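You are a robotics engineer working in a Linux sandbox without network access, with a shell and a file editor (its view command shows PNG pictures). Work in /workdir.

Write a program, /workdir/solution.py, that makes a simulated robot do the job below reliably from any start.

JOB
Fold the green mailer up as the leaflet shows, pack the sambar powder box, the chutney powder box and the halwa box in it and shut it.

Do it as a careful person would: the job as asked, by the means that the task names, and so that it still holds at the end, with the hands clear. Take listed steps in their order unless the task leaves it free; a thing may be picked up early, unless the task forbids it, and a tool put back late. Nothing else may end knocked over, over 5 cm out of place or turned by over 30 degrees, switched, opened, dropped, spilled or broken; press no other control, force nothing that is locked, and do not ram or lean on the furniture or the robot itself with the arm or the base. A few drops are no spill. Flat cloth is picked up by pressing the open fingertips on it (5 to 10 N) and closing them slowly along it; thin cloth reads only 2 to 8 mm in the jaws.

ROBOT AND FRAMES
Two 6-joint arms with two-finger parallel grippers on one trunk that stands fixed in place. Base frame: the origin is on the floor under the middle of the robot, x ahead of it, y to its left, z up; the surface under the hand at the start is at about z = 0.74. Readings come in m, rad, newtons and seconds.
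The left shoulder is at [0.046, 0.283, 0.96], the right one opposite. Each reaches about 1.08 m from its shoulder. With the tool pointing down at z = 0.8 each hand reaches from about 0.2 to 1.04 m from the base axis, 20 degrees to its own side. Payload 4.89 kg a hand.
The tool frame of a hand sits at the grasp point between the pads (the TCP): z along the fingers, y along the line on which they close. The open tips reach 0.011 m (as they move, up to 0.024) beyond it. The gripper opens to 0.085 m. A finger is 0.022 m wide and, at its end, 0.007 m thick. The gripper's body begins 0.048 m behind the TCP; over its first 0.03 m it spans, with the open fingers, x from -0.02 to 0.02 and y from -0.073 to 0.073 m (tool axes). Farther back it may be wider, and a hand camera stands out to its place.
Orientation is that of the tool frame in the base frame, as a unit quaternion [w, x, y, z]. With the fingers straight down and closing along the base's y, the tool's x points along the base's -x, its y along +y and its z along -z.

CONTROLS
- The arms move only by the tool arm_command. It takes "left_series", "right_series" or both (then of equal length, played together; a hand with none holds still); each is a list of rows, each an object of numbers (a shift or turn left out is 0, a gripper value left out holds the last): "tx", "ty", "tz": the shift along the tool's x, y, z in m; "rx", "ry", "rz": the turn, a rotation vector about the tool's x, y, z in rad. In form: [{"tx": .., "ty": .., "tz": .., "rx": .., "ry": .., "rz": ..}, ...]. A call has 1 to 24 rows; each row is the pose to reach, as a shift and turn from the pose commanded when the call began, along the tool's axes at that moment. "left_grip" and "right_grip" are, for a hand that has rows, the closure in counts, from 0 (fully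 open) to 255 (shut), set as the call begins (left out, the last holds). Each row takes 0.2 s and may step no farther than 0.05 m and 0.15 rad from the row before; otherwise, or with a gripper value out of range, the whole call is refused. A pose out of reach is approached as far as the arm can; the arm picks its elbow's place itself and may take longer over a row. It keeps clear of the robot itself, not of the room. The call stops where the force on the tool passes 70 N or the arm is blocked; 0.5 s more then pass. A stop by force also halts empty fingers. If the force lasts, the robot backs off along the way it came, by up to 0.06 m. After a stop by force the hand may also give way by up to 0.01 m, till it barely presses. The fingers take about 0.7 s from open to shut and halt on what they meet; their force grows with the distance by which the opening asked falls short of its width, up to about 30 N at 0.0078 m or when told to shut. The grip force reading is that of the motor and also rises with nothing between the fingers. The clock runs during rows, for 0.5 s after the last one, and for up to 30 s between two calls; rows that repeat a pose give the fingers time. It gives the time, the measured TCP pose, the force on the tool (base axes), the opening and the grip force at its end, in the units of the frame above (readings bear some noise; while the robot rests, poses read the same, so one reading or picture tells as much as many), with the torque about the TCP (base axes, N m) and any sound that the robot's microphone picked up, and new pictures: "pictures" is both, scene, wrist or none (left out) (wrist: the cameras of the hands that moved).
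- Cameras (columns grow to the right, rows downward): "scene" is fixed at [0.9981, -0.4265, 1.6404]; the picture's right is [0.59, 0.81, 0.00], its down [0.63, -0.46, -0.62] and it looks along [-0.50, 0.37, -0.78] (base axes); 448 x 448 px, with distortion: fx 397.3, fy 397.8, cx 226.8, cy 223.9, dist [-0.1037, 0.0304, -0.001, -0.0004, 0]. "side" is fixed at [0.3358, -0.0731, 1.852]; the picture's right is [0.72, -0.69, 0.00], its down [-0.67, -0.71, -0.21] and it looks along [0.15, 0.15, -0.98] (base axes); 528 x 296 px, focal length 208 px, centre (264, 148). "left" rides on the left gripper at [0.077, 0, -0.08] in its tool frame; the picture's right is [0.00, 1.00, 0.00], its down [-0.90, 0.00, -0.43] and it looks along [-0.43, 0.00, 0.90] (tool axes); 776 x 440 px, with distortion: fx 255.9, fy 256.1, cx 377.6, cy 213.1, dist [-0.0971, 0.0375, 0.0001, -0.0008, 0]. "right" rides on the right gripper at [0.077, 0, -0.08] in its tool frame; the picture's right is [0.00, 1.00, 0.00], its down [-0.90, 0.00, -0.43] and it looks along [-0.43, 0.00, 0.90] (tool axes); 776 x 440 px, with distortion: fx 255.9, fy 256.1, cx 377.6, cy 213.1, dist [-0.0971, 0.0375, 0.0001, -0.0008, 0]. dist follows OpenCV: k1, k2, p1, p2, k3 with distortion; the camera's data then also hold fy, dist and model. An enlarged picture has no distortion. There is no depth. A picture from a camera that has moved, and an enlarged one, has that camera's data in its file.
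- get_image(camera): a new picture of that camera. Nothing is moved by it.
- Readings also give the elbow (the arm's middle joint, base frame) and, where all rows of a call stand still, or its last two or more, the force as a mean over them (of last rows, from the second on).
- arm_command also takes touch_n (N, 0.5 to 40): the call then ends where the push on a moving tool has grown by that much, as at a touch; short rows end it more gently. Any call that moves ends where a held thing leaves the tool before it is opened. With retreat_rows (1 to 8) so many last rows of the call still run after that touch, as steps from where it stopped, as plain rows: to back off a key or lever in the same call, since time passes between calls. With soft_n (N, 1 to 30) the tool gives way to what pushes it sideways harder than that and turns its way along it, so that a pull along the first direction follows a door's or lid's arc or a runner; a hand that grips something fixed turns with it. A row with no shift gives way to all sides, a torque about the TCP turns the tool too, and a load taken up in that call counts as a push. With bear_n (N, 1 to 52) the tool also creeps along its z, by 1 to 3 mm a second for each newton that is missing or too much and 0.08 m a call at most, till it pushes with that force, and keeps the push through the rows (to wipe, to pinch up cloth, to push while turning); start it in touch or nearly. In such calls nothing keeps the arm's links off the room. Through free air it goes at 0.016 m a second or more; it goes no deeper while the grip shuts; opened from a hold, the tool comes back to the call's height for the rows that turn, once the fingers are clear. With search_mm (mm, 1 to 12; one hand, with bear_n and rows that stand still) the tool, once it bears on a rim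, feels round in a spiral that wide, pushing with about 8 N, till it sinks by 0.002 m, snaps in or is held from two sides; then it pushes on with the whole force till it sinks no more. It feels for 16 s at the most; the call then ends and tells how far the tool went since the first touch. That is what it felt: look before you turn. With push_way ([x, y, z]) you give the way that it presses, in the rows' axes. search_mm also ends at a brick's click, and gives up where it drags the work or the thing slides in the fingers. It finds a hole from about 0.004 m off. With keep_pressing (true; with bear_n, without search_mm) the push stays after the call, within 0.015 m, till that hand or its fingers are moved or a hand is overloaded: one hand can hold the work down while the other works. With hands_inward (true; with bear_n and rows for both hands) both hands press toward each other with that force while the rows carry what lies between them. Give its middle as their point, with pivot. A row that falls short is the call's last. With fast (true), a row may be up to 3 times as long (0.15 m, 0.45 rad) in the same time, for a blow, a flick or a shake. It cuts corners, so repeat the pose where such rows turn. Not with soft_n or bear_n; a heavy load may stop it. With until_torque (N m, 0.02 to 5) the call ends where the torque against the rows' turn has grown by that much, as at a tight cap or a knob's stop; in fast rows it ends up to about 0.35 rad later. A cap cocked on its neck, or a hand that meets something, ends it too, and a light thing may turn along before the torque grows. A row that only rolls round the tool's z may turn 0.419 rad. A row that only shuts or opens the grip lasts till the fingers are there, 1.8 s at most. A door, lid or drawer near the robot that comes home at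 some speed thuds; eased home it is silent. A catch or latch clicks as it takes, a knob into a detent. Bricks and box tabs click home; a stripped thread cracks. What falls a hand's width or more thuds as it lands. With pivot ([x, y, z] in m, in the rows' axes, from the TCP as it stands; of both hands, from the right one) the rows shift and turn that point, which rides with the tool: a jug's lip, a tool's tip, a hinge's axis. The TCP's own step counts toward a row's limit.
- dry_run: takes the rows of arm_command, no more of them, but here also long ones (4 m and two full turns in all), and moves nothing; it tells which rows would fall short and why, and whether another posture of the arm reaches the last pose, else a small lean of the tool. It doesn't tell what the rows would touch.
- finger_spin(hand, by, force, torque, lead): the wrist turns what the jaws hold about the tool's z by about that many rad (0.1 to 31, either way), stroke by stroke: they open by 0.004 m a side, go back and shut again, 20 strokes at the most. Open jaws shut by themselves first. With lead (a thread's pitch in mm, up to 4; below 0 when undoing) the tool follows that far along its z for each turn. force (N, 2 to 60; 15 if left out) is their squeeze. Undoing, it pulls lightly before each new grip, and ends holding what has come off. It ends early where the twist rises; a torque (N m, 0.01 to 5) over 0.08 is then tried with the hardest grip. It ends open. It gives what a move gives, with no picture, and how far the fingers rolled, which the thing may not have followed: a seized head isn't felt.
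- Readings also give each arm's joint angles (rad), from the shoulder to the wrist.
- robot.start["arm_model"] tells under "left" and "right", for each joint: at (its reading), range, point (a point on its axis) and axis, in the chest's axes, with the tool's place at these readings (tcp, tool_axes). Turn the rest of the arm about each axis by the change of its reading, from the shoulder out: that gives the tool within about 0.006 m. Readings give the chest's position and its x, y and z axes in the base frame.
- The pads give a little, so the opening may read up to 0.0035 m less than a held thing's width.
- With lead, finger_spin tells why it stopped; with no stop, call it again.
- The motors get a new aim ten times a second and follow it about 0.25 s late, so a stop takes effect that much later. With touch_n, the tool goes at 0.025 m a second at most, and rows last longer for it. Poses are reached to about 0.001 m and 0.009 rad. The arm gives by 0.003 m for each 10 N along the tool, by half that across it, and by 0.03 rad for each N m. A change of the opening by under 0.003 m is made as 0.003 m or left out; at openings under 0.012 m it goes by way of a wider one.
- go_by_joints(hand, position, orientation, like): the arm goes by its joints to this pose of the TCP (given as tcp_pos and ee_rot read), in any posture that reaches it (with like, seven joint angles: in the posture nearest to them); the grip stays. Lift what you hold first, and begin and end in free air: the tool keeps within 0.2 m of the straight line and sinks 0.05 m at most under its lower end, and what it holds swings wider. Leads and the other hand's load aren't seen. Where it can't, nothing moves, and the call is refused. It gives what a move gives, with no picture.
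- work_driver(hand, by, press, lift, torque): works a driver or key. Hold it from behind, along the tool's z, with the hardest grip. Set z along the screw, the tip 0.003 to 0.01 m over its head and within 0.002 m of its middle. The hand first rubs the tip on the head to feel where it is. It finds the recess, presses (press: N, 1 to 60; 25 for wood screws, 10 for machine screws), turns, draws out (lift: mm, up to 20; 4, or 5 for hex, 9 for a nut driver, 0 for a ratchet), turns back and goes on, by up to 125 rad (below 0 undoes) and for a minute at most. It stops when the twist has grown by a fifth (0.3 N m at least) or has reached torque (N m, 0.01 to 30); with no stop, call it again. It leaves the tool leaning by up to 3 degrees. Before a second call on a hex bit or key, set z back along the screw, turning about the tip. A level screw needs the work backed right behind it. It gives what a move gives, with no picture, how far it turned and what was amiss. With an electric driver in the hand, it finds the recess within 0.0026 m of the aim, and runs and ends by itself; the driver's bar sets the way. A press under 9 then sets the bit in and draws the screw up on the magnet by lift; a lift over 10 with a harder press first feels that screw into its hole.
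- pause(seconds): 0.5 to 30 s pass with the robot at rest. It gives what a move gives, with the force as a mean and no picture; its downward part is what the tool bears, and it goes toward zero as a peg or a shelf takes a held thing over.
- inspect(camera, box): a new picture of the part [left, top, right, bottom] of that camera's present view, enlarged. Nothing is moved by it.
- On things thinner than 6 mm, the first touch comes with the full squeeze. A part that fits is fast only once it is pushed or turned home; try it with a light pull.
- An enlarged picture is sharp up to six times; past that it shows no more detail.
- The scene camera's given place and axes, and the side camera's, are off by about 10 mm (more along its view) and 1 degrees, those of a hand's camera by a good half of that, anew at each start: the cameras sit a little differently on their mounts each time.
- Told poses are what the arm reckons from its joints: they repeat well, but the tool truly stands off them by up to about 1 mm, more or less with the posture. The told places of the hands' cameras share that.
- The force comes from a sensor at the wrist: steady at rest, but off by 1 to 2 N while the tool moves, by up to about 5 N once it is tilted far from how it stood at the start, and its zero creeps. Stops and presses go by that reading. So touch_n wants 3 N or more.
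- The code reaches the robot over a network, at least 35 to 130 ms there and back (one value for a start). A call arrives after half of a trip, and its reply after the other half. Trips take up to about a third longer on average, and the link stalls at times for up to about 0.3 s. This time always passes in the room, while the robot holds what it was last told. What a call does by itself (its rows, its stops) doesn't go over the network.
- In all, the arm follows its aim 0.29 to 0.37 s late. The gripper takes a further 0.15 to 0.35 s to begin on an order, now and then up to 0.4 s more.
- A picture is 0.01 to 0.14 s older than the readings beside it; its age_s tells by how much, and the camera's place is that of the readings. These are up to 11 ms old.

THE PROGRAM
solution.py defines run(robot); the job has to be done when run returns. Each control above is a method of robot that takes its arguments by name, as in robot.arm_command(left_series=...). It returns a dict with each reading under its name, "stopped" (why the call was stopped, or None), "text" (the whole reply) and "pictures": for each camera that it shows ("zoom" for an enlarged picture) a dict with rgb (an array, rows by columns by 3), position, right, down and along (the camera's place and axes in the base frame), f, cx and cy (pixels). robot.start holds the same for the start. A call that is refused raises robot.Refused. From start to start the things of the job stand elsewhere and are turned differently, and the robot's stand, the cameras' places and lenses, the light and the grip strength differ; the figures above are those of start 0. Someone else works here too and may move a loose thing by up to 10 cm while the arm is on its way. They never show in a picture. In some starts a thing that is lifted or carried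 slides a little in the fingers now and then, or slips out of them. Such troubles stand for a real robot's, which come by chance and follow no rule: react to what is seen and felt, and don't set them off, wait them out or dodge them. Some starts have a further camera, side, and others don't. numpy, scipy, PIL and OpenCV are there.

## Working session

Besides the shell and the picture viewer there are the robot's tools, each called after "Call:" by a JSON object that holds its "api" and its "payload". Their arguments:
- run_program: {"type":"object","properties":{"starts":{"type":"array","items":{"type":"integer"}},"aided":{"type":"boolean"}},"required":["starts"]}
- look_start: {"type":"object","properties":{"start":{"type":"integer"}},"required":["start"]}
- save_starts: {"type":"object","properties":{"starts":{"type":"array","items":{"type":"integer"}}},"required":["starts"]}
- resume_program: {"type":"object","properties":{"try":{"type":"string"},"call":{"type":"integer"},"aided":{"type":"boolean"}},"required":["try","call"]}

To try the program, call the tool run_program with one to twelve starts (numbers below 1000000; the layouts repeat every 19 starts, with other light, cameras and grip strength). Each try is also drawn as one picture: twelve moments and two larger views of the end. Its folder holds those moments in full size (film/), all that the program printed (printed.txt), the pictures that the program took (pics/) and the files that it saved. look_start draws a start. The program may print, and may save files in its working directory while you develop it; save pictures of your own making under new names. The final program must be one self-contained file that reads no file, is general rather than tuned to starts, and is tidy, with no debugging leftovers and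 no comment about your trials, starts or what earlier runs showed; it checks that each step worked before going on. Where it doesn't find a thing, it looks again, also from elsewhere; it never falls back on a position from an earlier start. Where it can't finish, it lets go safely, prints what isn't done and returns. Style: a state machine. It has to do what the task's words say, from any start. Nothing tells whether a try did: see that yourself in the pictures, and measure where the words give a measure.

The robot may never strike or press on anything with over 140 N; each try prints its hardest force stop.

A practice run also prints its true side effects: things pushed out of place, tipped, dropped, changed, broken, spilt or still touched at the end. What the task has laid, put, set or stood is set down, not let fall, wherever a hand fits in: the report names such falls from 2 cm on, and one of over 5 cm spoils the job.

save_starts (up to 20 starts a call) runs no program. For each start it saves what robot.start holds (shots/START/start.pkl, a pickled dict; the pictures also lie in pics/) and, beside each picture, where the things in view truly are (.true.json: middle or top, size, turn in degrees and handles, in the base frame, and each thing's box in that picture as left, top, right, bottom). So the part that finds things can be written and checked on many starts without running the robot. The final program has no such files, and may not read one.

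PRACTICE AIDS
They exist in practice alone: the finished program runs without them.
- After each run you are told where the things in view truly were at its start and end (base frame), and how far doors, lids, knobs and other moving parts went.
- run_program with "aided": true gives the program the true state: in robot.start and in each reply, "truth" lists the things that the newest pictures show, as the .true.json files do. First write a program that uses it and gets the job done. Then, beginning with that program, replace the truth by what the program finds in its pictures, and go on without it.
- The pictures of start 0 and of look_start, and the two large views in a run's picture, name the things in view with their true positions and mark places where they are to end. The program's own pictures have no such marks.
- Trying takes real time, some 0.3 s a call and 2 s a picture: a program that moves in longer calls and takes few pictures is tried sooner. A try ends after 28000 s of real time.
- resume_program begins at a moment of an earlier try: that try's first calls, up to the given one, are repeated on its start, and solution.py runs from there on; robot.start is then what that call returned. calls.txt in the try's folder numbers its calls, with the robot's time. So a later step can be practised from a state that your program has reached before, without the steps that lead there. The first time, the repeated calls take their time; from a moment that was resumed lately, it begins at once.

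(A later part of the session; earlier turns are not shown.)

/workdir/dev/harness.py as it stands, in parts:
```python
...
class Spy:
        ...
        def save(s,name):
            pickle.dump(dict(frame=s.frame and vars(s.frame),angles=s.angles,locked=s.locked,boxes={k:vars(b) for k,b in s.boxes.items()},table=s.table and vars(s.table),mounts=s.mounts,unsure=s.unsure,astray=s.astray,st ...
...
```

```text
truly, parts that move: green mailer right front ear turns from 90 (shut) to 0 (open) degrees: -0 at the start, -22 to 153.9 on the way, 89.5 at the end; green mailer front wall turns from 90 (shut) to 0 (open) degrees: 0 at the start, 0 to 144.4 on the way, 89.2 at the end; green mailer left back ear turns from 90 (shut) to 0 (open) degrees: 0 at the start, -30.1 to 152.3 on the way, 89.5 at the end; green mailer left lid wing turns from 90 (shut) to 0 (open) degrees: 0 at the start, 0 to 162.4 on the way, 95.5 at the end; green mailer left outer wall turns from 90 (shut) to 0 (open) degrees: -0 at the start, -0.1 to 90.3 on the way, 89.6 at the end; green mailer back wall turns from 90 (shut) to 0 (open) degrees: -0 at the start, -0.1 to 148.7 on the way, 91.1 at the end; green mailer lid turns from 90 (shut) to 0 (open) degrees: -0 at the start, -3 to 91.1 on the way, 91.1 at the end; green mailer left wall top turns from 90 (shut) to 0 (open) degrees: 0 at the start, -0.2 to 99.5 on the way, 92.9 at the end
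The mailer is folded, packed and shut.

start 403: the program ran to its end; ended at 778 s after 406 calls; force stops 0; side effects: none; picture: runs/080_start403/film.png
truly, at the start (base frame, m): green mailer middle [0.522, 0.135, 0.741], turned -136.0 degrees; sambar powder box middle [0.401, 0.419, 0.75], turned 109.0 degrees; green mailer inside top [0.525, 0.132, 0.743], turned -136.0 degrees; chutney powder box middle [0.7, 0.496, 0.75], turned -141.0 degrees; halwa box middle [0.462, -0.2, 0.75], turned 127.0 degrees; green mailer right lid wing middle [0.564, -0.08, 0.741], turned to 0.0 degrees (shut 90.0, open 0.0); green mailer right back ear middle [0.491, -0.022, 0.741], turned to 0.0 degrees (shut 90.0, open 0.0); green mailer lid middle [0.65, 0.005, 0.741], turned to -0.0 degrees (shut 90.0, open 0.0); green mailer back wall middle [0.586, 0.069, 0.741], turned to -0.0 degrees (shut 90.0, open 0.0); green mailer tuck flap middle [0.71, -0.057, 0.741], turned to -0.0 degrees (shut 90.0, open 0.0); green mailer right outer wall middle [0.422, 0.037, 0.741], turned to -0.0 degrees (shut 90.0, open 0.0); green mailer left front ear middle [0.553, 0.292, 0.741], turned to -0.0 degrees (shut 90.0, open 0.0); green mailer right wall top middle [0.397, 0.013, 0.741], turned to -0.0 degrees (shut 90.0, open 0.0); green mailer right inner wall middle [0.373, -0.011, 0.741], turned to 0.0 degrees (shut 90.0, open 0.0); green mailer left lid wing middle [0.736, 0.088, 0.741], turned to 0.0 degrees (shut 90.0, open 0.0); green mailer front wall middle [0.458, 0.201, 0.741], turned to 0.0 degrees (shut 90.0, open 0.0)
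truly, at the end (base frame, m): green mailer middle [0.464, 0.001, 0.741], turned -90.0 degrees; green mailer inside top [0.468, 0.001, 0.743], turned -90.0 degrees; halwa box middle [0.467, 0.002, 0.753], turned -180.0 degrees; green mailer right wall top middle [0.464, -0.104, 0.804], turned to 92.9 degrees (shut 90.0, open 0.0); green mailer left wall top middle [0.464, 0.106, 0.804], turned to 94.1 degrees (shut 90.0, open 0.0); green mailer right front ear middle [0.43, -0.104, 0.772], turned to 89.5 degrees (shut 90.0, open 0.0); green mailer left front ear middle [0.43, 0.106, 0.772], turned to 89.5 degrees (shut 90.0, open 0.0); green mailer right lid wing middle [0.464, -0.094, 0.779], turned to 94.6 degrees (shut 90.0, open 0.0); green mailer left lid wing middle [0.464, 0.096, 0.779], turned to 95.3 degrees (shut 90.0, open 0.0); green mailer right outer wall middle [0.464, -0.108, 0.773], turned to 89.6 degrees (shut 90.0, open 0.0); green mailer lid middle [0.464, 0.001, 0.802], turned to 91.1 degrees (shut 90.0, open 0.0); green mailer left outer wall middle [0.464, 0.109, 0.773], turned to 89.6 degrees (shut 90.0, open 0.0); green mailer right inner wall middle [0.464, -0.101, 0.773], turned to 86.4 degrees (shut 90.0, open 0.0); green mailer left inner wall middle [0.464, 0.102, 0.773], turned to 85.2 degrees (shut 90.0, open 0.0); green mailer right back ear middle [0.497, -0.104, 0.771], turned to 89.5 degrees (shut 90.0, open 0.0); green mailer left back ear middle [0.496, 0.106, 0.771], turned to 89.5 degrees (shut 90.0, open 0.0)
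truly, parts that move: green mailer right lid wing turns from 90 (shut) to 0 (open) degrees: 0 at the start, -0.1 to 160.9 on the way, 94.6 at the end; green mailer right back ear turns from 90 (shut) to 0 (open) degrees: 0 at the start, -11.3 to 150.2 on the way, 89.5 at the end; green mailer lid turns from 90 (shut) to 0 (open) degrees: -0 at the start, -6.8 to 91.1 on the way, 91.1 at the end; green mailer back wall turns from 90 (shut) to 0 (open) degrees: -0 at the start, -0.1 to 147.8 on the way, 91.1 at the end; green mailer tuck flap turns from 90 (shut) to 0 (open) degrees: -0 at the start, -0 to 110.7 on the way, 88.5 at the end; green mailer right outer wall turns from 90 (shut) to 0 (open) degrees: -0 at the start, -0 to 90.3 on the way, 89.6 at the end; green mailer left front ear turns from 90 (shut) to 0 (open) degrees: -0 at the start, -26.6 to 152.1 on the way, 89.5 at the end; green mailer right wall top turns from 90 (shut) to 0 (open) degrees: -0 at the start, -0.1 to 94.7 on the way, 92.9 at the end
The mailer is folded, packed and shut.

start 404: the program ran to its end; ended at 763 s after 419 calls; force stops 0; side effects: none; picture: runs/080_start404/film.png
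truly, at the start (base frame, m): green mailer middle [0.387, 0.007, 0.741], turned -92.0 degrees; sambar powder box middle [0.532, 0.44, 0.75], turned 75.0 degrees; green mailer inside top [0.391, 0.007, 0.743], turned -92.0 degrees; chutney powder box middle [0.54, 0.324, 0.75], turned 85.0 degrees; halwa box middle [0.378, -0.364, 0.75], turned -172.0 degrees; green mailer right lid wing middle [0.565, -0.121, 0.741], turned to 0.0 degrees (shut 90.0, open 0.0); green mailer right back ear middle [0.472, -0.128, 0.741], turned to 0.0 degrees (shut 90.0, open 0.0); green mailer left lid wing middle [0.575, 0.12, 0.741], turned to 0.0 degrees (shut 90.0, open 0.0); green mailer right wall top middle [0.38, -0.168, 0.741], turned to 0.0 degrees (shut 90.0, open 0.0); green mailer right inner wall middle [0.379, -0.202, 0.741], turned to 0.0 degrees (shut 90.0, open 0.0); green mailer right outer wall middle [0.381, -0.133, 0.741], turned to -0.0 degrees (shut 90.0, open 0.0); green mailer left inner wall middle [0.395, 0.216, 0.741], turned to 0.0 degrees (shut 90.0, open 0.0); green mailer left back ear middle [0.483, 0.135, 0.741], turned to 0.0 degrees (shut 90.0, open 0.0); green mailer lid middle [0.569, 0.0, 0.741], turned to -0.0 degrees (shut 90.0, open 0.0); green mailer back wall middle [0.479, 0.003, 0.741], turned to -0.0 degrees (shut 90.0, open 0.0); green mailer left wall top middle [0.394, 0.182, 0.741], turned to 0.0 degrees (shut 90.0, open 0.0)
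truly, at the end (base frame, m): green mailer middle [0.468, 0.0, 0.741], turned -91.0 degrees; sambar powder box middle [0.472, 0.058, 0.753], turned 177.0 degrees; green mailer inside top [0.472, 0.0, 0.743], turned -91.0 degrees; chutney powder box middle [0.481, -0.056, 0.753], turned -174.0 degrees; halwa box middle [0.47, -0.001, 0.753], turned 179.0 degrees; green mailer left wall top middle [0.469, 0.105, 0.804], turned to 93.2 degrees (shut 90.0, open 0.0); green mailer right wall top middle [0.467, -0.106, 0.804], turned to 92.8 degrees (shut 90.0, open 0.0); green mailer left front ear middle [0.435, 0.105, 0.772], turned to 89.5 degrees (shut 90.0, open 0.0); green mailer right front ear middle [0.433, -0.105, 0.772], turned to 89.5 degrees (shut 90.0, open 0.0); green mailer left lid wing middle [0.47, 0.094, 0.779], turned to 95.4 degrees (shut 90.0, open 0.0); green mailer right lid wing middle [0.468, -0.096, 0.779], turned to 94.5 degrees (shut 90.0, open 0.0); green mailer left outer wall middle [0.469, 0.108, 0.773], turned to 89.6 degrees (shut 90.0, open 0.0); green mailer right outer wall middle [0.467, -0.109, 0.773], turned to 89.6 degrees (shut 90.0, open 0.0); green mailer lid middle [0.469, 0.0, 0.802], turned to 91.1 degrees (shut 90.0, open 0.0); green mailer left inner wall middle [0.469, 0.101, 0.773], turned to 86.1 degrees (shut 90.0, open 0.0); green mailer right inner wall middle [0.467, -0.102, 0.773], turned to 86.5 degrees (shut 90.0, open 0.0)
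truly, parts that move: green mailer right lid wing turns from 90 (shut) to 0 (open) degrees: 0 at the start, 0 to 161.2 on the way, 94.5 at the end; green mailer right back ear turns from 90 (shut) to 0 (open) degrees: 0 at the start, -11.5 to 148.4 on the way, 89.5 at the end; green mailer left lid wing turns from 90 (shut) to 0 (open) degrees: 0 at the start, 0 to 162.1 on the way, 95.4 at the end; green mailer right wall top turns from 90 (shut) to 0 (open) degrees: 0 at the start, -0.1 to 94.6 on the way, 92.8 at the end; green mailer right inner wall turns from 90 (shut) to 0 (open) degrees: 0 at the start, 0 to 111.1 on the way, 86.5 at the end; green mailer right outer wall turns from 90 (shut) to 0 (open) degrees: -0 at the start, -0 to 90.4 on the way, 89.6 at the end; green mailer left inner wall turns from 90 (shut) to 0 (open) degrees: 0 at the start, 0 to 110.4 on the way, 86.1 at the end; green mailer left back ear turns from 90 (shut) to 0 (open) degrees: 0 at the start, -27.8 to 153.3 on the way, 89.5 at the end
While packing the boxes: the sambar box is no longer held
The mailer is folded, packed and shut.

start 405: the program ran to its end; ended at 803 s after 434 calls; force stops 1, the hardest at 70 N; side effects: none; picture: runs/080_start405/film.png
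truly, at the start (base frame, m): green mailer middle [0.487, 0.069, 0.741], turned -173.0 degrees; sambar powder box middle [0.415, 0.256, 0.75], turned 151.0 degrees; green mailer inside top [0.488, 0.065, 0.743], turned -173.0 degrees; chutney powder box middle [0.417, 0.399, 0.75], turned -63.0 degrees; halwa box middle [0.337, -0.437, 0.75], turned 161.0 degrees; green mailer left front ear middle [0.608, 0.174, 0.741], turned to -0.0 degrees (shut 90.0, open 0.0); green mailer front wall middle [0.477, 0.16, 0.741], turned to 0.0 degrees (shut 90.0, open 0.0); green mailer left outer wall middle [0.626, 0.085, 0.741], turned to -0.0 degrees (shut 90.0, open 0.0); green mailer left wall top middle [0.661, 0.089, 0.741], turned to 0.0 degrees (shut 90.0, open 0.0); green mailer left inner wall middle [0.695, 0.093, 0.741], turned to 0.0 degrees (shut 90.0, open 0.0); green mailer lid middle [0.508, -0.112, 0.741], turned to -0.0 degrees (shut 90.0, open 0.0); green mailer left lid wing middle [0.628, -0.1, 0.741], turned to 0.0 degrees (shut 90.0, open 0.0); green mailer back wall middle [0.498, -0.023, 0.741], turned to -0.0 degrees (shut 90.0, open 0.0); green mailer left back ear middle [0.629, -0.006, 0.741], turned to 0.0 degrees (shut 90.0, open 0.0); green mailer right front ear middle [0.346, 0.144, 0.741], turned to -0.0 degrees (shut 90.0, open 0.0); green mailer tuck flap middle [0.518, -0.199, 0.741], turned to -0.0 degrees (shut 90.0, open 0.0)
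truly, at the end (base frame, m): green mailer middle [0.465, 0.001, 0.741], turned -90.0 degrees; sambar powder box middle [0.469, 0.059, 0.753], turned 176.0 degrees; green mailer inside top [0.469, 0.001, 0.743], turned -90.0 degrees; chutney powder box middle [0.47, -0.056, 0.753], turned 5.0 degrees; halwa box middle [0.464, 0.001, 0.753], turned -180.0 degrees; green mailer left wall top middle [0.465, 0.106, 0.804], turned to 94.0 degrees (shut 90.0, open 0.0); green mailer right wall top middle [0.465, -0.105, 0.804], turned to 93.0 degrees (shut 90.0, open 0.0); green mailer left front ear middle [0.431, 0.106, 0.772], turned to 89.5 degrees (shut 90.0, open 0.0); green mailer right front ear middle [0.431, -0.105, 0.772], turned to 89.5 degrees (shut 90.0, open 0.0); green mailer left lid wing middle [0.465, 0.095, 0.779], turned to 96.9 degrees (shut 90.0, open 0.0); green mailer right lid wing middle [0.465, -0.094, 0.779], turned to 95.1 degrees (shut 90.0, open 0.0); green mailer left outer wall middle [0.465, 0.109, 0.773], turned to 89.6 degrees (shut 90.0, open 0.0); green mailer right outer wall middle [0.465, -0.108, 0.773], turned to 89.6 degrees (shut 90.0, open 0.0); green mailer left inner wall middle [0.465, 0.102, 0.773], turned to 85.4 degrees (shut 90.0, open 0.0); green mailer right inner wall middle [0.465, -0.101, 0.773], turned to 86.4 degrees (shut 90.0, open 0.0); green mailer lid middle [0.465, 0.001, 0.802], turned to 91.2 degrees (shut 90.0, open 0.0)
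truly, parts that move: green mailer left front ear turns from 90 (shut) to 0 (open) degrees: -0 at the start, -25.5 to 152.3 on the way, 89.5 at the end; green mailer front wall turns from 90 (shut) to 0 (open) degrees: 0 at the start, 0 to 145.6 on the way, 89.3 at the end; green mailer left outer wall turns from 90 (shut) to 0 (open) degrees: -0 at the start, -0.1 to 90.3 on the way, 89.6 at the end; green mailer left wall top turns from 90 (shut) to 0 (open) degrees: 0 at the start, -0.2 to 99.4 on the way, 94 at the end; green mailer left inner wall turns from 90 (shut) to 0 (open) degrees: 0 at the start, 0 to 110.1 on the way, 85.4 at the end; green mailer lid turns from 90 (shut) to 0 (open) degrees: -0 at the start, -0.1 to 91.2 on the way, 91.2 at the end; green mailer left lid wing turns from 90 (shut) to 0 (open) degrees: 0 at the start, 0 to 164.7 on the way, 96.9 at the end; green mailer back wall turns from 90 (shut) to 0 (open) degrees: -0 at the start, -0.1 to 148.4 on the way, 91.1 at the end
While folding the front wall: a move was stopped (stopped in row 14 (left hand): the force on the tool passed its limit at 70 N (the readings are from after the stop); the commanded pose is now the measured one)
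The mailer is folded, packed and shut.

start 406: the program ran to its end; ended at 779 s after 413 calls; force stops 0; side effects: none; picture: runs/080_start406/film.png
truly, at the start (base frame, m): green mailer middle [0.57, 0.054, 0.741], turned -108.0 degrees; sambar powder box middle [0.447, 0.299, 0.75], turned -63.0 degrees; green mailer inside top [0.573, 0.052, 0.743], turned -108.0 degrees; chutney powder box middle [0.634, 0.394, 0.75], turned 40.0 degrees; halwa box middle [0.412, -0.334, 0.75], turned 24.0 degrees; green mailer right outer wall middle [0.526, -0.079, 0.741], turned to 0.0 degrees (shut 90.0, open 0.0); green mailer right wall top middle [0.515, -0.112, 0.741], turned to 0.0 degrees (shut 90.0, open 0.0); green mailer right back ear middle [0.614, -0.1, 0.741], turned to 0.0 degrees (shut 90.0, open 0.0); green mailer left inner wall middle [0.635, 0.252, 0.741], turned to 0.0 degrees (shut 90.0, open 0.0); green mailer right inner wall middle [0.504, -0.145, 0.741], turned to 0.0 degrees (shut 90.0, open 0.0); green mailer left wall top middle [0.624, 0.22, 0.741], turned to 0.0 degrees (shut 90.0, open 0.0); green mailer right front ear middle [0.442, -0.043, 0.741], turned to -0.0 degrees (shut 90.0, open 0.0); green mailer left outer wall middle [0.613, 0.187, 0.741], turned to -0.0 degrees (shut 90.0, open 0.0); green mailer right lid wing middle [0.706, -0.118, 0.741], turned to 0.0 degrees (shut 90.0, open 0.0); green mailer back wall middle [0.657, 0.025, 0.741], turned to -0.0 degrees (shut 90.0, open 0.0); green mailer left back ear middle [0.697, 0.15, 0.741], turned to 0.0 degrees (shut 90.0, open 0.0)
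truly, at the end (base frame, m): green mailer middle [0.471, -0.001, 0.741], turned -92.0 degrees; sambar powder box middle [0.478, 0.059, 0.753], turned -6.0 degrees; green mailer inside top [0.475, -0.001, 0.743], turned -92.0 degrees; halwa box middle [0.474, -0.001, 0.753], turned -2.0 degrees; green mailer right wall top middle [0.468, -0.106, 0.804], turned to 93.2 degrees (shut 90.0, open 0.0); green mailer left wall top middle [0.473, 0.104, 0.804], turned to 93.3 degrees (shut 90.0, open 0.0); green mailer right front ear middle [0.434, -0.105, 0.772], turned to 89.5 degrees (shut 90.0, open 0.0); green mailer right lid wing middle [0.468, -0.097, 0.779], turned to 93.8 degrees (shut 90.0, open 0.0); green mailer left front ear middle [0.44, 0.105, 0.772], turned to 89.5 degrees (shut 90.0, open 0.0); green mailer left lid wing middle [0.473, 0.094, 0.779], turned to 94.6 degrees (shut 90.0, open 0.0); green mailer right outer wall middle [0.467, -0.11, 0.773], turned to 89.6 degrees (shut 90.0, open 0.0); green mailer right inner wall middle [0.468, -0.102, 0.773], turned to 86.1 degrees (shut 90.0, open 0.0); green mailer lid middle [0.471, -0.001, 0.802], turned to 91.0 degrees (shut 90.0, open 0.0); green mailer left outer wall middle [0.474, 0.107, 0.773], turned to 89.6 degrees (shut 90.0, open 0.0); green mailer left inner wall middle [0.473, 0.1, 0.773], turned to 86.1 degrees (shut 90.0, open 0.0); green mailer right back ear middle [0.5, -0.107, 0.771], turned to 89.5 degrees (shut 90.0, open 0.0)
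truly, parts that move: green mailer right outer wall turns from 90 (shut) to 0 (open) degrees: 0 at the start, 0 to 90.3 on the way, 89.6 at the end; green mailer right wall top turns from 90 (shut) to 0 (open) degrees: 0 at the start, -0.1 to 94.6 on the way, 93.2 at the end; green mailer right back ear turns from 90 (shut) to 0 (open) degrees: 0 at the start, -12.2 to 148.4 on the way, 89.5 at the end; green mailer left inner wall turns from 90 (shut) to 0 (open) degrees: 0 at the start, 0 to 109.6 on the way, 86.1 at the end; green mailer right inner wall turns from 90 (shut) to 0 (open) degrees: 0 at the start, 0 to 110.5 on the way, 86.1 at the end; green mailer left wall top turns from 90 (shut) to 0 (open) degrees: 0 at the start, -0.2 to 99.6 on the way, 93.3 at the end; green mailer right front ear turns from 90 (shut) to 0 (open) degrees: -0 at the start, -24.3 to 152.3 on the way, 89.5 at the end; green mailer left outer wall turns from 90 (shut) to 0 (open) degrees: -0 at the start, -0.1 to 90.3 on the way, 89.6 at the end
While setting the boxes aside: the sambar box is no longer held
The mailer is folded, packed and shut.

start 407: the program ran to its end; ended at 790 s after 414 calls; force stops 0; side effects: none; picture: runs/080_start407/film.png
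truly, at the start (base frame, m): green mailer middle [0.615, 0.05, 0.741], turned -132.0 degrees; sambar powder box middle [0.493, 0.304, 0.75], turned -60.0 degrees; green mailer inside top [0.618, 0.047, 0.743], turned -132.0 degrees; chutney powder box middle [0.643, 0.317, 0.75], turned -70.0 degrees; halwa box middle [0.654, -0.411, 0.75], turned 40.0 degrees; green mailer right lid wing middle [0.672, -0.162, 0.741], turned to 0.0 degrees (shut 90.0, open 0.0); green mailer right back ear middle [0.595, -0.109, 0.741], turned to 0.0 degrees (shut 90.0, open 0.0); green mailer tuck flap middle [0.816, -0.129, 0.741], turned to -0.0 degrees (shut 90.0, open 0.0); green mailer lid middle [0.751, -0.072, 0.741], turned to -0.0 degrees (shut 90.0, open 0.0); green mailer left front ear middle [0.635, 0.209, 0.741], turned to -0.0 degrees (shut 90.0, open 0.0); green mailer right wall top middle [0.499, -0.08, 0.741], turned to 0.0 degrees (shut 90.0, open 0.0); green mailer right inner wall middle [0.476, -0.106, 0.741], turned to 0.0 degrees (shut 90.0, open 0.0); green mailer back wall middle [0.684, -0.011, 0.741], turned to -0.0 degrees (shut 90.0, open 0.0); green mailer right outer wall middle [0.522, -0.054, 0.741], turned to -0.0 degrees (shut 90.0, open 0.0); green mailer left inner wall middle [0.755, 0.206, 0.741], turned to 0.0 degrees (shut 90.0, open 0.0); green mailer left wall top middle [0.732, 0.18, 0.741], turned to 0.0 degrees (shut 90.0, open 0.0)
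truly, at the end (base frame, m): green mailer middle [0.47, 0.001, 0.741], turned -90.0 degrees; sambar powder box middle [0.479, 0.062, 0.753], turned -5.0 degrees; green mailer inside top [0.474, 0.001, 0.743], turned -90.0 degrees; chutney powder box middle [0.478, -0.056, 0.753], turned 4.0 degrees; halwa box middle [0.471, 0.002, 0.753], turned 0.0 degrees; green mailer right wall top middle [0.47, -0.104, 0.804], turned to 93.0 degrees (shut 90.0, open 0.0); green mailer left wall top middle [0.47, 0.107, 0.804], turned to 93.6 degrees (shut 90.0, open 0.0); green mailer right front ear middle [0.436, -0.104, 0.772], turned to 89.5 degrees (shut 90.0, open 0.0); green mailer left front ear middle [0.436, 0.106, 0.772], turned to 89.5 degrees (shut 90.0, open 0.0); green mailer right lid wing middle [0.471, -0.094, 0.779], turned to 94.9 degrees (shut 90.0, open 0.0); green mailer left lid wing middle [0.47, 0.096, 0.779], turned to 95.0 degrees (shut 90.0, open 0.0); green mailer right outer wall middle [0.47, -0.107, 0.773], turned to 89.6 degrees (shut 90.0, open 0.0); green mailer right inner wall middle [0.47, -0.1, 0.773], turned to 86.3 degrees (shut 90.0, open 0.0); green mailer left outer wall middle [0.47, 0.11, 0.773], turned to 89.6 degrees (shut 90.0, open 0.0); green mailer lid middle [0.47, 0.001, 0.802], turned to 91.1 degrees (shut 90.0, open 0.0); green mailer left inner wall middle [0.47, 0.103, 0.773], turned to 85.7 degrees (shut 90.0, open 0.0)
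truly, parts that move: green mailer right lid wing turns from 90 (shut) to 0 (open) degrees: 0 at the start, 0 to 161.2 on the way, 94.9 at the end; green mailer right back ear turns from 90 (shut) to 0 (open) degrees: 0 at the start, -12.3 to 147.6 on the way, 89.5 at the end; green mailer tuck flap turns from 90 (shut) to 0 (open) degrees: -0 at the start, -0 to 111.2 on the way, 88.5 at the end; green mailer lid turns from 90 (shut) to 0 (open) degrees: -0 at the start, -0 to 91.1 on the way, 91.1 at the end; green mailer left front ear turns from 90 (shut) to 0 (open) degrees: -0 at the start, -25.3 to 151.3 on the way, 89.5 at the end; green mailer right wall top turns from 90 (shut) to 0 (open) degrees: 0 at the start, 0 to 94.8 on the way, 93 at the end; green mailer right inner wall turns from 90 (shut) to 0 (open) degrees: 0 at the start, 0 to 110.3 on the way, 86.3 at the end; green mailer back wall turns from 90 (shut) to 0 (open) degrees: -0 at the start, -0.1 to 148.4 on the way, 91.1 at the end
While packing the boxes: the halwa box is no longer held
The mailer is folded, packed and shut.

start 408: the program ran to its end; ended at 833 s after 442 calls; force stops 0; side effects: none; picture: runs/080_start408/film.png
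truly, at the start (base frame, m): green mailer middle [0.572, 0.027, 0.741], turned -99.0 degrees; sambar powder box middle [0.634, 0.425, 0.75], turned 13.0 degrees; green mailer inside top [0.576, 0.027, 0.743], turned -99.0 degrees; chutney powder box middle [0.406, 0.32, 0.75], turned -33.0 degrees; halwa box middle [0.499, -0.308, 0.75], turned -58.0 degrees; green mailer right back ear middle [0.641, -0.117, 0.741], turned to 0.0 degrees (shut 90.0, open 0.0); green mailer right lid wing middle [0.734, -0.12, 0.741], turned to 0.0 degrees (shut 90.0, open 0.0); green mailer left inner wall middle [0.605, 0.234, 0.741], turned to 0.0 degrees (shut 90.0, open 0.0); green mailer right wall top middle [0.545, -0.145, 0.741], turned to 0.0 degrees (shut 90.0, open 0.0); green mailer right outer wall middle [0.55, -0.111, 0.741], turned to -0.0 degrees (shut 90.0, open 0.0); green mailer right inner wall middle [0.539, -0.179, 0.741], turned to 0.0 degrees (shut 90.0, open 0.0); green mailer left wall top middle [0.6, 0.2, 0.741], turned to 0.0 degrees (shut 90.0, open 0.0); green mailer left front ear middle [0.503, 0.172, 0.741], turned to -0.0 degrees (shut 90.0, open 0.0); green mailer back wall middle [0.663, 0.013, 0.741], turned to -0.0 degrees (shut 90.0, open 0.0); green mailer lid middle [0.752, -0.001, 0.741], turned to -0.0 degrees (shut 90.0, open 0.0); green mailer left outer wall middle [0.594, 0.166, 0.741], turned to -0.0 degrees (shut 90.0, open 0.0)
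truly, at the end (base frame, m): green mailer middle [0.467, 0.002, 0.741], turned -91.0 degrees; sambar powder box middle [0.474, 0.061, 0.753], turned -4.0 degrees; green mailer inside top [0.471, 0.002, 0.743], turned -91.0 degrees; chutney powder box middle [0.472, -0.054, 0.753], turned 3.0 degrees; halwa box middle [0.469, 0.002, 0.753], turned -1.0 degrees; green mailer right wall top middle [0.465, -0.103, 0.804], turned to 93.4 degrees (shut 90.0, open 0.0); green mailer left wall top middle [0.47, 0.107, 0.804], turned to 92.6 degrees (shut 90.0, open 0.0); green mailer right front ear middle [0.431, -0.102, 0.772], turned to 89.5 degrees (shut 90.0, open 0.0); green mailer right lid wing middle [0.465, -0.093, 0.779], turned to 94.2 degrees (shut 90.0, open 0.0); green mailer left front ear middle [0.436, 0.108, 0.772], turned to 89.5 degrees (shut 90.0, open 0.0); green mailer left lid wing middle [0.47, 0.097, 0.779], turned to 95.8 degrees (shut 90.0, open 0.0); green mailer right outer wall middle [0.464, -0.106, 0.773], turned to 89.6 degrees (shut 90.0, open 0.0); green mailer right inner wall middle [0.465, -0.099, 0.773], turned to 85.9 degrees (shut 90.0, open 0.0); green mailer lid middle [0.467, 0.002, 0.802], turned to 91.1 degrees (shut 90.0, open 0.0); green mailer left outer wall middle [0.47, 0.111, 0.773], turned to 89.6 degrees (shut 90.0, open 0.0); green mailer left inner wall middle [0.47, 0.104, 0.773], turned to 86.7 degrees (shut 90.0, open 0.0)
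truly, parts that move: green mailer right back ear turns from 90 (shut) to 0 (open) degrees: 0 at the start, -13.1 to 147.5 on the way, 89.5 at the end; green mailer right lid wing turns from 90 (shut) to 0 (open) degrees: 0 at the start, 0 to 160.3 on the way, 94.2 at the end; green mailer left inner wall turns from 90 (shut) to 0 (open) degrees: 0 at the start, 0 to 101.3 on the way, 86.7 at the end; green mailer right wall top turns from 90 (shut) to 0 (open) degrees: 0 at the start, -0.1 to 94.7 on the way, 93.4 at the end; green mailer right outer wall turns from 90 (shut) to 0 (open) degrees: -0 at the start, -0 to 90.2 on the way, 89.6 at the end; green mailer right inner wall turns from 90 (shut) to 0 (open) degrees: 0 at the start, 0 to 110.4 on the way, 85.9 at the end; green mailer left wall top turns from 90 (shut) to 0 (open) degrees: 0 at the start, -0.2 to 99.3 on the way, 92.6 at the end; green mailer left front ear turns from 90 (shut) to 0 (open) degrees: -0 at the start, -24.8 to 154.2 on the way, 89.5 at the end
While packing the boxes: the chutney box is no longer held
While packing the boxes: the halwa box is no longer held
The mailer is folded, packed and shut.

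start 409: the program ran to its end; ended at 738 s after 380 calls; force stops 0; side effects: none; picture: runs/080_start409/film.png
truly, at the start (base frame, m): green mailer middle [0.492, 0.144, 0.741], turned -88.0 degrees; sambar powder box middle [0.459, 0.501, 0.75], turned -159.0 degrees; green mailer inside top [0.496, 0.145, 0.743], turned -88.0 degrees; chutney powder box middle [0.816, 0.436, 0.75], turned -60.0 degrees; halwa box middle [0.51, -0.128, 0.75], turned -172.0 degrees; green mailer right back ear middle [0.588, 0.016, 0.741], turned to 0.0 degrees (shut 90.0, open 0.0); green mailer right wall top middle [0.499, -0.03, 0.741], turned to 0.0 degrees (shut 90.0, open 0.0); green mailer right inner wall middle [0.5, -0.065, 0.741], turned to 0.0 degrees (shut 90.0, open 0.0); green mailer right outer wall middle [0.497, 0.005, 0.741], turned to -0.0 degrees (shut 90.0, open 0.0); green mailer right lid wing middle [0.68, 0.031, 0.741], turned to 0.0 degrees (shut 90.0, open 0.0); green mailer right front ear middle [0.406, 0.009, 0.741], turned to -0.0 degrees (shut 90.0, open 0.0); green mailer back wall middle [0.584, 0.148, 0.741], turned to -0.0 degrees (shut 90.0, open 0.0); green mailer lid middle [0.674, 0.152, 0.741], turned to -0.0 degrees (shut 90.0, open 0.0); green mailer front wall middle [0.4, 0.141, 0.741], turned to 0.0 degrees (shut 90.0, open 0.0); green mailer tuck flap middle [0.761, 0.155, 0.741], turned to -0.0 degrees (shut 90.0, open 0.0); green mailer left back ear middle [0.577, 0.28, 0.741], turned to 0.0 degrees (shut 90.0, open 0.0)
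truly, at the end (base frame, m): green mailer middle [0.468, 0.002, 0.741], turned -90.0 degrees; sambar powder box middle [0.471, 0.055, 0.753], turned -178.0 degrees; green mailer inside top [0.472, 0.002, 0.743], turned -90.0 degrees; chutney powder box middle [0.475, -0.055, 0.753], turned 5.0 degrees; halwa box middle [0.47, 0.002, 0.753], turned -179.0 degrees; green mailer left wall top middle [0.467, 0.107, 0.804], turned to 93.0 degrees (shut 90.0, open 0.0); green mailer right wall top middle [0.469, -0.103, 0.804], turned to 92.7 degrees (shut 90.0, open 0.0); green mailer right front ear middle [0.435, -0.103, 0.772], turned to 89.5 degrees (shut 90.0, open 0.0); green mailer left front ear middle [0.433, 0.107, 0.772], turned to 89.5 degrees (shut 90.0, open 0.0); green mailer left lid wing middle [0.468, 0.096, 0.779], turned to 98.6 degrees (shut 90.0, open 0.0); green mailer right lid wing middle [0.469, -0.093, 0.779], turned to 94.3 degrees (shut 90.0, open 0.0); green mailer left outer wall middle [0.467, 0.111, 0.773], turned to 89.6 degrees (shut 90.0, open 0.0); green mailer right outer wall middle [0.469, -0.106, 0.773], turned to 89.6 degrees (shut 90.0, open 0.0); green mailer left inner wall middle [0.467, 0.104, 0.773], turned to 86.3 degrees (shut 90.0, open 0.0); green mailer lid middle [0.468, 0.002, 0.802], turned to 91.1 degrees (shut 90.0, open 0.0); green mailer right inner wall middle [0.469, -0.099, 0.773], turned to 86.7 degrees (shut 90.0, open 0.0)
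truly, parts that move: green mailer right back ear turns from 90 (shut) to 0 (open) degrees: 0 at the start, -12.4 to 146.7 on the way, 89.5 at the end; green mailer right wall top turns from 90 (shut) to 0 (open) degrees: 0 at the start, -0.1 to 94.6 on the way, 92.7 at the end; green mailer right inner wall turns from 90 (shut) to 0 (open) degrees: 0 at the start, 0 to 111.3 on the way, 86.7 at the end; green mailer right outer wall turns from 90 (shut) to 0 (open) degrees: -0 at the start, -0 to 90.2 on the way, 89.6 at the end; green mailer right lid wing turns from 90 (shut) to 0 (open) degrees: 0 at the start, 0 to 160.6 on the way, 94.3 at the end; green mailer right front ear turns from 90 (shut) to 0 (open) degrees: -0 at the start, -22.6 to 153.8 on the way, 89.5 at the end; green mailer back wall turns from 90 (shut) to 0 (open) degrees: -0 at the start, -0.1 to 148.5 on the way, 91.2 at the end; green mailer lid turns from 90 (shut) to 0 (open) degrees: -0 at the start, -1.2 to 91.1 on the way, 91.1 at the end
The mailer is folded, packed and shut.

start 410: the program ran to its end; ended at 42 s after 36 calls; force stops 0; side effects: none; picture: runs/080_start410/film.png
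truly, at the start (base frame, m): green mailer middle [0.469, -0.035, 0.741], turned -119.0 degrees; sambar powder box middle [0.523, 0.263, 0.75], turned -150.0 degrees; green mailer inside top [0.473, -0.037, 0.743], turned -119.0 degrees; chutney powder box middle [0.542, 0.384, 0.75], turned -135.0 degrees; halwa box middle [0.469, -0.32, 0.75], turned 118.0 degrees; green mailer left inner wall middle [0.571, 0.147, 0.741], turned to 0.0 degrees (shut 90.0, open 0.0); green mailer right lid wing middle [0.57, -0.23, 0.741], turned to 0.0 degrees (shut 90.0, open 0.0); green mailer left wall top middle [0.555, 0.117, 0.741], turned to 0.0 degrees (shut 90.0, open 0.0); green mailer lid middle [0.628, -0.125, 0.741], turned to -0.0 degrees (shut 90.0, open 0.0); green mailer right back ear middle [0.484, -0.195, 0.741], turned to 0.0 degrees (shut 90.0, open 0.0); green mailer tuck flap middle [0.704, -0.167, 0.741], turned to -0.0 degrees (shut 90.0, open 0.0); green mailer left outer wall middle [0.538, 0.087, 0.741], turned to -0.0 degrees (shut 90.0, open 0.0); green mailer back wall middle [0.549, -0.08, 0.741], turned to -0.0 degrees (shut 90.0, open 0.0); green mailer left back ear middle [0.613, 0.035, 0.741], turned to 0.0 degrees (shut 90.0, open 0.0); leaflet middle [0.978, 0.132, 0.873], turned -84.0 degrees; green mailer right outer wall middle [0.401, -0.157, 0.741], turned to -0.0 degrees (shut 90.0, open 0.0)
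truly, at the end (base frame, m): green mailer middle [0.469, -0.035, 0.741], turned -119.0 degrees; sambar powder box middle [0.523, 0.263, 0.75], turned -150.0 degrees; green mailer inside top [0.473, -0.037, 0.743], turned -119.0 degrees; chutney powder box middle [0.542, 0.384, 0.75], turned -135.0 degrees; halwa box middle [0.469, -0.32, 0.75], turned 118.0 degrees; green mailer right lid wing middle [0.57, -0.23, 0.741], turned to 0.0 degrees (shut 90.0, open 0.0); green mailer left inner wall middle [0.571, 0.147, 0.741], turned to 0.0 degrees (shut 90.0, open 0.0); green mailer right back ear middle [0.484, -0.195, 0.741], turned to 0.0 degrees (shut 90.0, open 0.0); green mailer left wall top middle [0.555, 0.117, 0.741], turned to 0.0 degrees (shut 90.0, open 0.0); green mailer lid middle [0.628, -0.125, 0.741], turned to -0.0 degrees (shut 90.0, open 0.0); green mailer tuck flap middle [0.704, -0.167, 0.741], turned to -0.0 degrees (shut 90.0, open 0.0); green mailer left outer wall middle [0.538, 0.087, 0.741], turned to -0.0 degrees (shut 90.0, open 0.0); green mailer back wall middle [0.549, -0.08, 0.741], turned to -0.0 degrees (shut 90.0, open 0.0); green mailer left front ear middle [0.455, 0.124, 0.741], turned to -0.0 degrees (shut 90.0, open 0.0); green mailer left back ear middle [0.613, 0.035, 0.741], turned to 0.0 degrees (shut 90.0, open 0.0); green mailer right outer wall middle [0.401, -0.157, 0.741], turned to -0.0 degrees (shut 90.0, open 0.0)
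truly, parts that move: green mailer left inner wall turns from 90 (shut) to 0 (open) degrees: 0 at the start, 0 to 0 on the way, 0 at the end; green mailer right lid wing turns from 90 (shut) to 0 (open) degrees: 0 at the start, 0 to 0 on the way, 0 at the end; green mailer left wall top turns from 90 (shut) to 0 (open) degrees: 0 at the start, 0 to 0 on the way, 0 at the end; green mailer lid turns from 90 (shut) to 0 (open) degrees: -0 at the start, -0 to -0 on the way, -0 at the end; green mailer right back ear turns from 90 (shut) to 0 (open) degrees: 0 at the start, 0 to 0 on the way, 0 at the end; green mailer tuck flap turns from 90 (shut) to 0 (open) degrees: -0 at the start, -0 to -0 on the way, -0 at the end; green mailer left outer wall turns from 90 (shut) to 0 (open) degrees: -0 at the start, -0 to -0 on the way, -0 at the end; green mailer back wall turns from 90 (shut) to 0 (open) degrees: -0 at the start, -0 to -0 on the way, -0 at the end
Not done: finding the mailer and the boxes, setting the boxes aside, turning the blank to face the robot, folding the front wall, folding the back wall, folding the ears, rolling the side walls, packing the boxes, folding the lid's wings, shutting the lid

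start 411: the program ran to its end; ended at 781 s after 389 calls; force stops 0; side effects: none; picture: runs/080_start411/film.png
truly, at the start (base frame, m): green mailer middle [0.638, 0.081, 0.741], turned 64.0 degrees; sambar powder box middle [0.443, 0.381, 0.75], turned -127.0 degrees; green mailer inside top [0.635, 0.082, 0.743], turned 64.0 degrees; chutney powder box middle [0.589, 0.394, 0.75], turned -47.0 degrees; halwa box middle [0.593, -0.393, 0.75], turned -55.0 degrees; green mailer left inner wall middle [0.547, -0.108, 0.741], turned to 0.0 degrees (shut 90.0, open 0.0); green mailer left wall top middle [0.562, -0.077, 0.741], turned to 0.0 degrees (shut 90.0, open 0.0); green mailer left outer wall middle [0.577, -0.045, 0.741], turned to -0.0 degrees (shut 90.0, open 0.0); green mailer left back ear middle [0.499, 0.001, 0.741], turned to 0.0 degrees (shut 90.0, open 0.0); green mailer left front ear middle [0.663, -0.078, 0.741], turned to -0.0 degrees (shut 90.0, open 0.0); green mailer right lid wing middle [0.525, 0.269, 0.741], turned to 0.0 degrees (shut 90.0, open 0.0); green mailer right back ear middle [0.614, 0.239, 0.741], turned to 0.0 degrees (shut 90.0, open 0.0); green mailer left lid wing middle [0.421, 0.052, 0.741], turned to 0.0 degrees (shut 90.0, open 0.0); green mailer lid middle [0.474, 0.16, 0.741], turned to -0.0 degrees (shut 90.0, open 0.0); green mailer back wall middle [0.555, 0.121, 0.741], turned to -0.0 degrees (shut 90.0, open 0.0); green mailer front wall middle [0.721, 0.041, 0.741], turned to 0.0 degrees (shut 90.0, open 0.0)
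truly, at the end (base frame, m): green mailer middle [0.465, 0.0, 0.741], turned -90.0 degrees; sambar powder box middle [0.47, 0.059, 0.753], turned 176.0 degrees; green mailer inside top [0.469, 0.0, 0.743], turned -90.0 degrees; green mailer right wall top middle [0.465, -0.106, 0.804], turned to 92.6 degrees (shut 90.0, open 0.0); green mailer left wall top middle [0.465, 0.105, 0.804], turned to 93.3 degrees (shut 90.0, open 0.0); green mailer right front ear middle [0.431, -0.105, 0.772], turned to 89.5 degrees (shut 90.0, open 0.0); green mailer left front ear middle [0.431, 0.105, 0.772], turned to 89.5 degrees (shut 90.0, open 0.0); green mailer right lid wing middle [0.465, -0.096, 0.779], turned to 94.7 degrees (shut 90.0, open 0.0); green mailer left lid wing middle [0.466, 0.095, 0.779], turned to 94.9 degrees (shut 90.0, open 0.0); green mailer right outer wall middle [0.465, -0.109, 0.773], turned to 89.6 degrees (shut 90.0, open 0.0); green mailer left outer wall middle [0.465, 0.108, 0.773], turned to 89.6 degrees (shut 90.0, open 0.0); green mailer right inner wall middle [0.465, -0.102, 0.773], turned to 86.8 degrees (shut 90.0, open 0.0); green mailer lid middle [0.465, 0.0, 0.802], turned to 91.0 degrees (shut 90.0, open 0.0); green mailer left inner wall middle [0.465, 0.101, 0.773], turned to 86.1 degrees (shut 90.0, open 0.0); green mailer right back ear middle [0.497, -0.106, 0.771], turned to 89.5 degrees (shut 90.0, open 0.0); green mailer left back ear middle [0.498, 0.105, 0.771], turned to 89.5 degrees (shut 90.0, open 0.0)
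truly, parts that move: green mailer left inner wall turns from 90 (shut) to 0 (open) degrees: 0 at the start, 0 to 111.2 on the way, 86.1 at the end; green mailer left wall top turns from 90 (shut) to 0 (open) degrees: 0 at the start, -0.1 to 99.5 on the way, 93.3 at the end; green mailer left outer wall turns from 90 (shut) to 0 (open) degrees: -0 at the start, -0.1 to 90.3 on the way, 89.6 at the end; green mailer left back ear turns from 90 (shut) to 0 (open) degrees: 0 at the start, -27.8 to 153.5 on the way, 89.5 at the end; green mailer left front ear turns from 90 (shut) to 0 (open) degrees: -0 at the start, -24.2 to 151.5 on the way, 89.5 at the end; green mailer right lid wing turns from 90 (shut) to 0 (open) degrees: 0 at the start, 0 to 160.8 on the way, 94.7 at the end; green mailer right back ear turns from 90 (shut) to 0 (open) degrees: 0 at the start, -11.5 to 149.1 on the way, 89.5 at the end; green mailer left lid wing turns from 90 (shut) to 0 (open) degrees: 0 at the start, 0 to 161.1 on the way, 94.9 at the end
The mailer is folded, packed and shut.
```

```bash
cd /workdir && ls runs/080_start410/pics/*.png | xargs -n1 basename | tr '\n' ' '; python - <<'EOF'
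from PIL import Image
import glob
f=[x for x in sorted(glob.glob('runs/080_start410/pics/*.png')) if '/000_' not in x][:6]
W=Image.new('RGB',(776*2,440*3))
for i,n in enumerate(f): W.paste(Image.open(n).convert('RGB'),(776*(i%2),440*(i//2)))
W.save('/tmp/v.png')
EOF
sed -n 200,360p src/30_seeing.py
```

```text
000_left.png 000_right.png 000_scene.png 000_side.png 003_left.png 004_right.png 008_left.png 009_right.png 013_left.png 014_right.png 017_left.png 018_right.png 022_left.png 023_right.png 027_left.png 028_right.png 031_left.png 032_right.png 036_left.png 037_right.png 041_left.png 042_right.png         matches = [unpack(state).edges(view, reach) for view in views]
        for _ in range(4):
            off = misfit(state, matches)
            slopes = np.column_stack([(misfit(state + 0.01 * step, matches) - off) / 0.01 for step in np.eye(len(state))])
            weighted = slopes.T / (1 + (off / (0.25 * reach)) ** 2)
            state = state - np.linalg.solve(weighted @ slopes + np.diag(spread ** -2), weighted @ off + state * spread ** -2)
    agreeing = np.count_nonzero(np.abs(misfit(state, matches)) < 1.5)
    return unpack(state), agreeing / max(sum(match[-1] for match in matches), 30)


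def search_place(views, shape):
    """The shape where it covers most green, within a hand's width of where it was."""
    for reach, swing in ((120.0, 36.0), (24.0, 8.0)):
        shifts = np.linspace(-reach, reach, 7)
        moves = grid(shifts, shifts, np.linspace(-swing, swing, 5)).reshape(-1, 3)
        shape = max((Shape(shape.frame.moved(*move), shape.angles) for move in moves), key=lambda one: one.votes(views))
    return shape


def search_angle(views, shape, name, lowest, beyond):
    """The shape with one crease at the angle, from the lowest to so far beyond its own, that the pictures speak for most."""
    def support(one):
        found, due = np.sum([(len(panels), count) for panels, *_, count in (one.edges(view, 3) for view in views)], 0)
        return one.votes(views) + found - (due - found) - 0.04 * abs(one.angles[name] - shape.angles[name])

    angles = np.arange(shape.angles[name] + beyond, min(shape.angles[name], lowest, 0.0) - 2.5, -5.0)
    return max((Shape(shape.frame, {**shape.angles, name: angle}) for angle in angles), key=support)


def search_blank(views):
    """The flat blank, wherever it lies on the table."""
    step, half = 6.0, 50
    cells = grid(np.arange(-100, 1250, step), np.arange(-800, 800, step), [0.0])[:, :, 0]
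    votes = np.zeros(cells.shape[:2], np.float32)
    for view in views:
        rgb = view.colours(cells / 1000.0 + TABLE_Z * UP)
        votes += np.where(greenness(rgb) > GREEN, 1.0, -1.0) * ~is_robot(rgb)
    chart, around = CHARTS.any(0), grid(*[np.arange(-half, half + 1) * step] * 2, [0.0])[:, :, 0]
    found = []
    for yaw in np.arange(-180.0, 180.0, 4.0):
        spot = np.clip((around @ turn("z", yaw) + MIDDLE)[..., :2] + CHART_ORIGIN, 0, CHART_SIZE - 1).astype(int)
        match = cv2.matchTemplate(votes.clip(-1, 1), chart[spot[..., 1], spot[..., 0]].astype(np.float32), cv2.TM_CCORR)
        row, column = np.unravel_index(np.argmax(match), match.shape)
        found.append((match[row, column], *cells[row + half, column + half, :2] / 1000.0, yaw))
    return Shape(Frame(*max(found)[1:]).moved(*-MIDDLE[:2]), {})


# ---------------------------------------------------------------- finding the boxes

BORDER = 4.0                            # mm of colour round a box's white label
CLEAR = 0.06                            # least step in chroma from label to border
BORDER_HUES = {"chutney": 5.0, "sambar": 42.0, "halwa": 80.0}       # degrees in the chroma plane


def border_contrasts(view, name, places, height, size):
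    """For each place (x, y, yaw) of a box: the step in chroma from label to border, on its four sides."""
    half = np.array(BOXES[name][::-1]) / 2
    spots = np.array([[[side * (half - inset) + along * side[::-1] * (half - 9) for along in np.linspace(-1, 1, 7)]
                       for side in np.array([(1, 0), (-1, 0), (0, 1), (0, -1)])]
                      for inset in (BORDER - 2.0, BORDER + 2.0)]) @ (1, 1j) * size / 1000.0
    spots = np.multiply.outer(np.exp(1j * np.radians(places[:, 2])), spots) + (places[:, :2] @ (1, 1j))[:, None, None, None]
    rgb = view.colours(np.stack([spots.real, spots.imag, np.full(spots.shape, TABLE_Z + height / 1000.0)], -1))
    hues = chroma(rgb)
    return np.mean((hues[:, 0] - hues[:, 1]) * ~is_robot(rgb).any(1)[..., None], -2)


def fit_box(view, name, near, height=BOX_HEIGHT, reach=12.0, swing=90.0, size=1.0):
    """The best place of a box close to a frame, and how clearly it shows (0: not at all)."""
    hue = np.array([cos(BORDER_HUES[name]), sin(BORDER_HUES[name])])
    best = np.array([near.x, near.y, near.yaw])
    for reach, step, swing, notch in ((reach, 3.0, swing, 9.0), (3.0, 1.0, 6.0, 2.0), (0.8, 0.4, 1.5, 0.5)):
        shifts = span(-reach, reach, step) / 1000.0
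        places = best + grid(shifts, shifts, span(-swing, swing, notch)).reshape(-1, 3)
        contrasts = border_contrasts(view, name, places, height, size)
        index = np.argmax(np.sqrt((contrasts @ hue).clip(0)).sum(-1))
        best, sides = places[index], contrasts[index]
    seen = np.degrees(np.arctan2(*sides.sum(0)[::-1]))
    its_colour = min(BORDER_HUES, key=lambda key: abs(BORDER_HUES[key] - seen)) == name
    return Frame(*best), np.sort(sides @ hue)[:2].clip(0).prod() ** 0.5 * its_colour


def pale_patches(view, count):
    """The middles of the label-sized patches that stand out most by being pale."""
    cells = grid(np.arange(0.15, 1.05, 0.004), np.arange(-0.8, 0.8, 0.004), [TABLE_Z + BOX_HEIGHT / 1000.0])[:, :, 0]
    rgb = view.colours(cells)
    warmth = chroma(rgb).sum(-1).clip(0.0, 1.2)
    label = cv2.blur((~is_robot(rgb) & (greenness(rgb) < GREEN)).astype(np.float32), (9, 9)) > 0.7
    contrast = (cv2.blur(warmth, (25, 25)) - cv2.blur(warmth, (9, 9))) * label
    peaks = np.argwhere((contrast > 0.03) & (contrast == cv2.dilate(contrast, np.ones((13, 13)))))
    return [Frame(*cells[row, column, :2], 0.0) for row, column in sorted(peaks, key=lambda peak: -contrast[tuple(peak)])[:count]]


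def search_boxes(views, names, guesses=None, heights=(BOX_HEIGHT,), reach=12.0):
    """name: frame, for those of the boxes that the pictures show, near the guesses or anywhere on the table."""
    fits = [(name, *fit_box(view, name, patch, height, reach))
            for view in views for patch in guesses or pale_patches(view, 6) for name in names for height in heights]
    found = {}
    for name, box, contrast in sorted(fits, key=lambda fit: -fit[2]):
        if contrast > CLEAR and name not in found and not any(box.is_near(one, 35.0, 360.0) for one in found.values()):
            found[name] = box
    return found


# ---------------------------------------------------------------- the table

WORKING_HALF_WIDTH = 0.375              # m to each side in which no box may stand while the mailer is folded


class Table:
    """A map of the table top: where it ends, and where the leaflet's stand takes up room."""

    STEP = 0.005

    def __init__(self, views, frame, boxes):
        self.xs, self.ys = np.arange(0.15, 1.05, self.STEP), np.arange(-0.6, 0.6, self.STEP)
        self.cells = grid(self.xs, self.ys, [TABLE_Z])[:, :, 0]
        from_blank = self.from_blank(frame)
        top = (from_blank < 0.008) | (self.from_boxes(boxes) < 0.06)
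        for view in views:
            rgb = view.colours(self.cells)
            plain = ~is_robot(rgb) & (greenness(rgb) < 0.0)
            beside = plain & (from_blank > 0.01) & (from_blank < 0.06)
            if beside.any():
                red, yellow = np.moveaxis(chroma(rgb) - np.median(chroma(rgb[beside]), 0), -1, 0)
                wood = plain & (red + yellow > -0.12) & (np.abs(red - yellow) < 0.2)
                top |= cv2.medianBlur(wood.astype(np.uint8), 5) > 0
        self.top = cv2.morphologyEx(top.astype(np.uint8), cv2.MORPH_CLOSE, np.ones((5, 5))) > 0
        middle = np.searchsorted(self.xs, frame.to_base(MIDDLE)[0])
        on_top = self.top[:middle, np.abs(self.ys) < 0.4].mean(1) > 0.6
        self.near = self.xs[middle - np.argmin(np.r_[on_top[::-1], False])]
        self.far = self.xs[middle - 1 + np.argmin(np.pad(self.top[middle:], ((0, 1), (0, 0))), 0)]

    def distance_to(self, mask):
        return cv2.distanceTransform((~mask).astype(np.uint8), cv2.DIST_L2, 5) * self.STEP

    def from_blank(self, frame):
        spot = np.clip(frame.from_base(self.cells)[..., :2] + CHART_ORIGIN, 0, CHART_SIZE - 1).astype(int)
        return self.distance_to(CHARTS.any(0)[spot[..., 1], spot[..., 0]])

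    def from_boxes(self, boxes):
        distances = [np.linalg.norm(self.cells - box.origin, axis=-1) for box in boxes]
        return np.min([np.ones(self.cells.shape[:2]), *distances], 0)

    def place(self, wanted, in_front, behind):
        """A working place on the middle line, with room (m) towards the robot and towards the leaflet."""
        return Frame(min(max(wanted, self.near + in_front), self.far[np.abs(self.ys) < 0.12].min() - behind), 0.0, -90.0)

    def turning_x(self):
        """How far out the blank's middle may lie while it is turned."""
        radius = BLANK_RADIUS / 1000.0 + 0.015
        within = np.abs(self.ys) < radius
        return np.min(self.far[within] - np.sqrt(radius ** 2 - self.ys[within] ** 2))

    def parking(self, box, others, frame):
        """The free spot beside the working room that is nearest to a box."""
        free = ((self.distance_to(~self.top) > 0.07) & (self.from_boxes(others) > 0.125) & (self.from_blank(frame) > 0.07)
                & (self.cells[..., 1] * np.sign(box.y) > WORKING_HALF_WIDTH + 0.03) & (np.abs(self.cells[..., 0] - 0.6) < 0.16))
        if not free.any():
            raise Trouble("there is no room to set a box aside")
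        spots = self.cells[free]
        return Frame(*spots[np.argmin(np.linalg.norm(spots - box.origin, axis=-1))][:2], -90.0)
```

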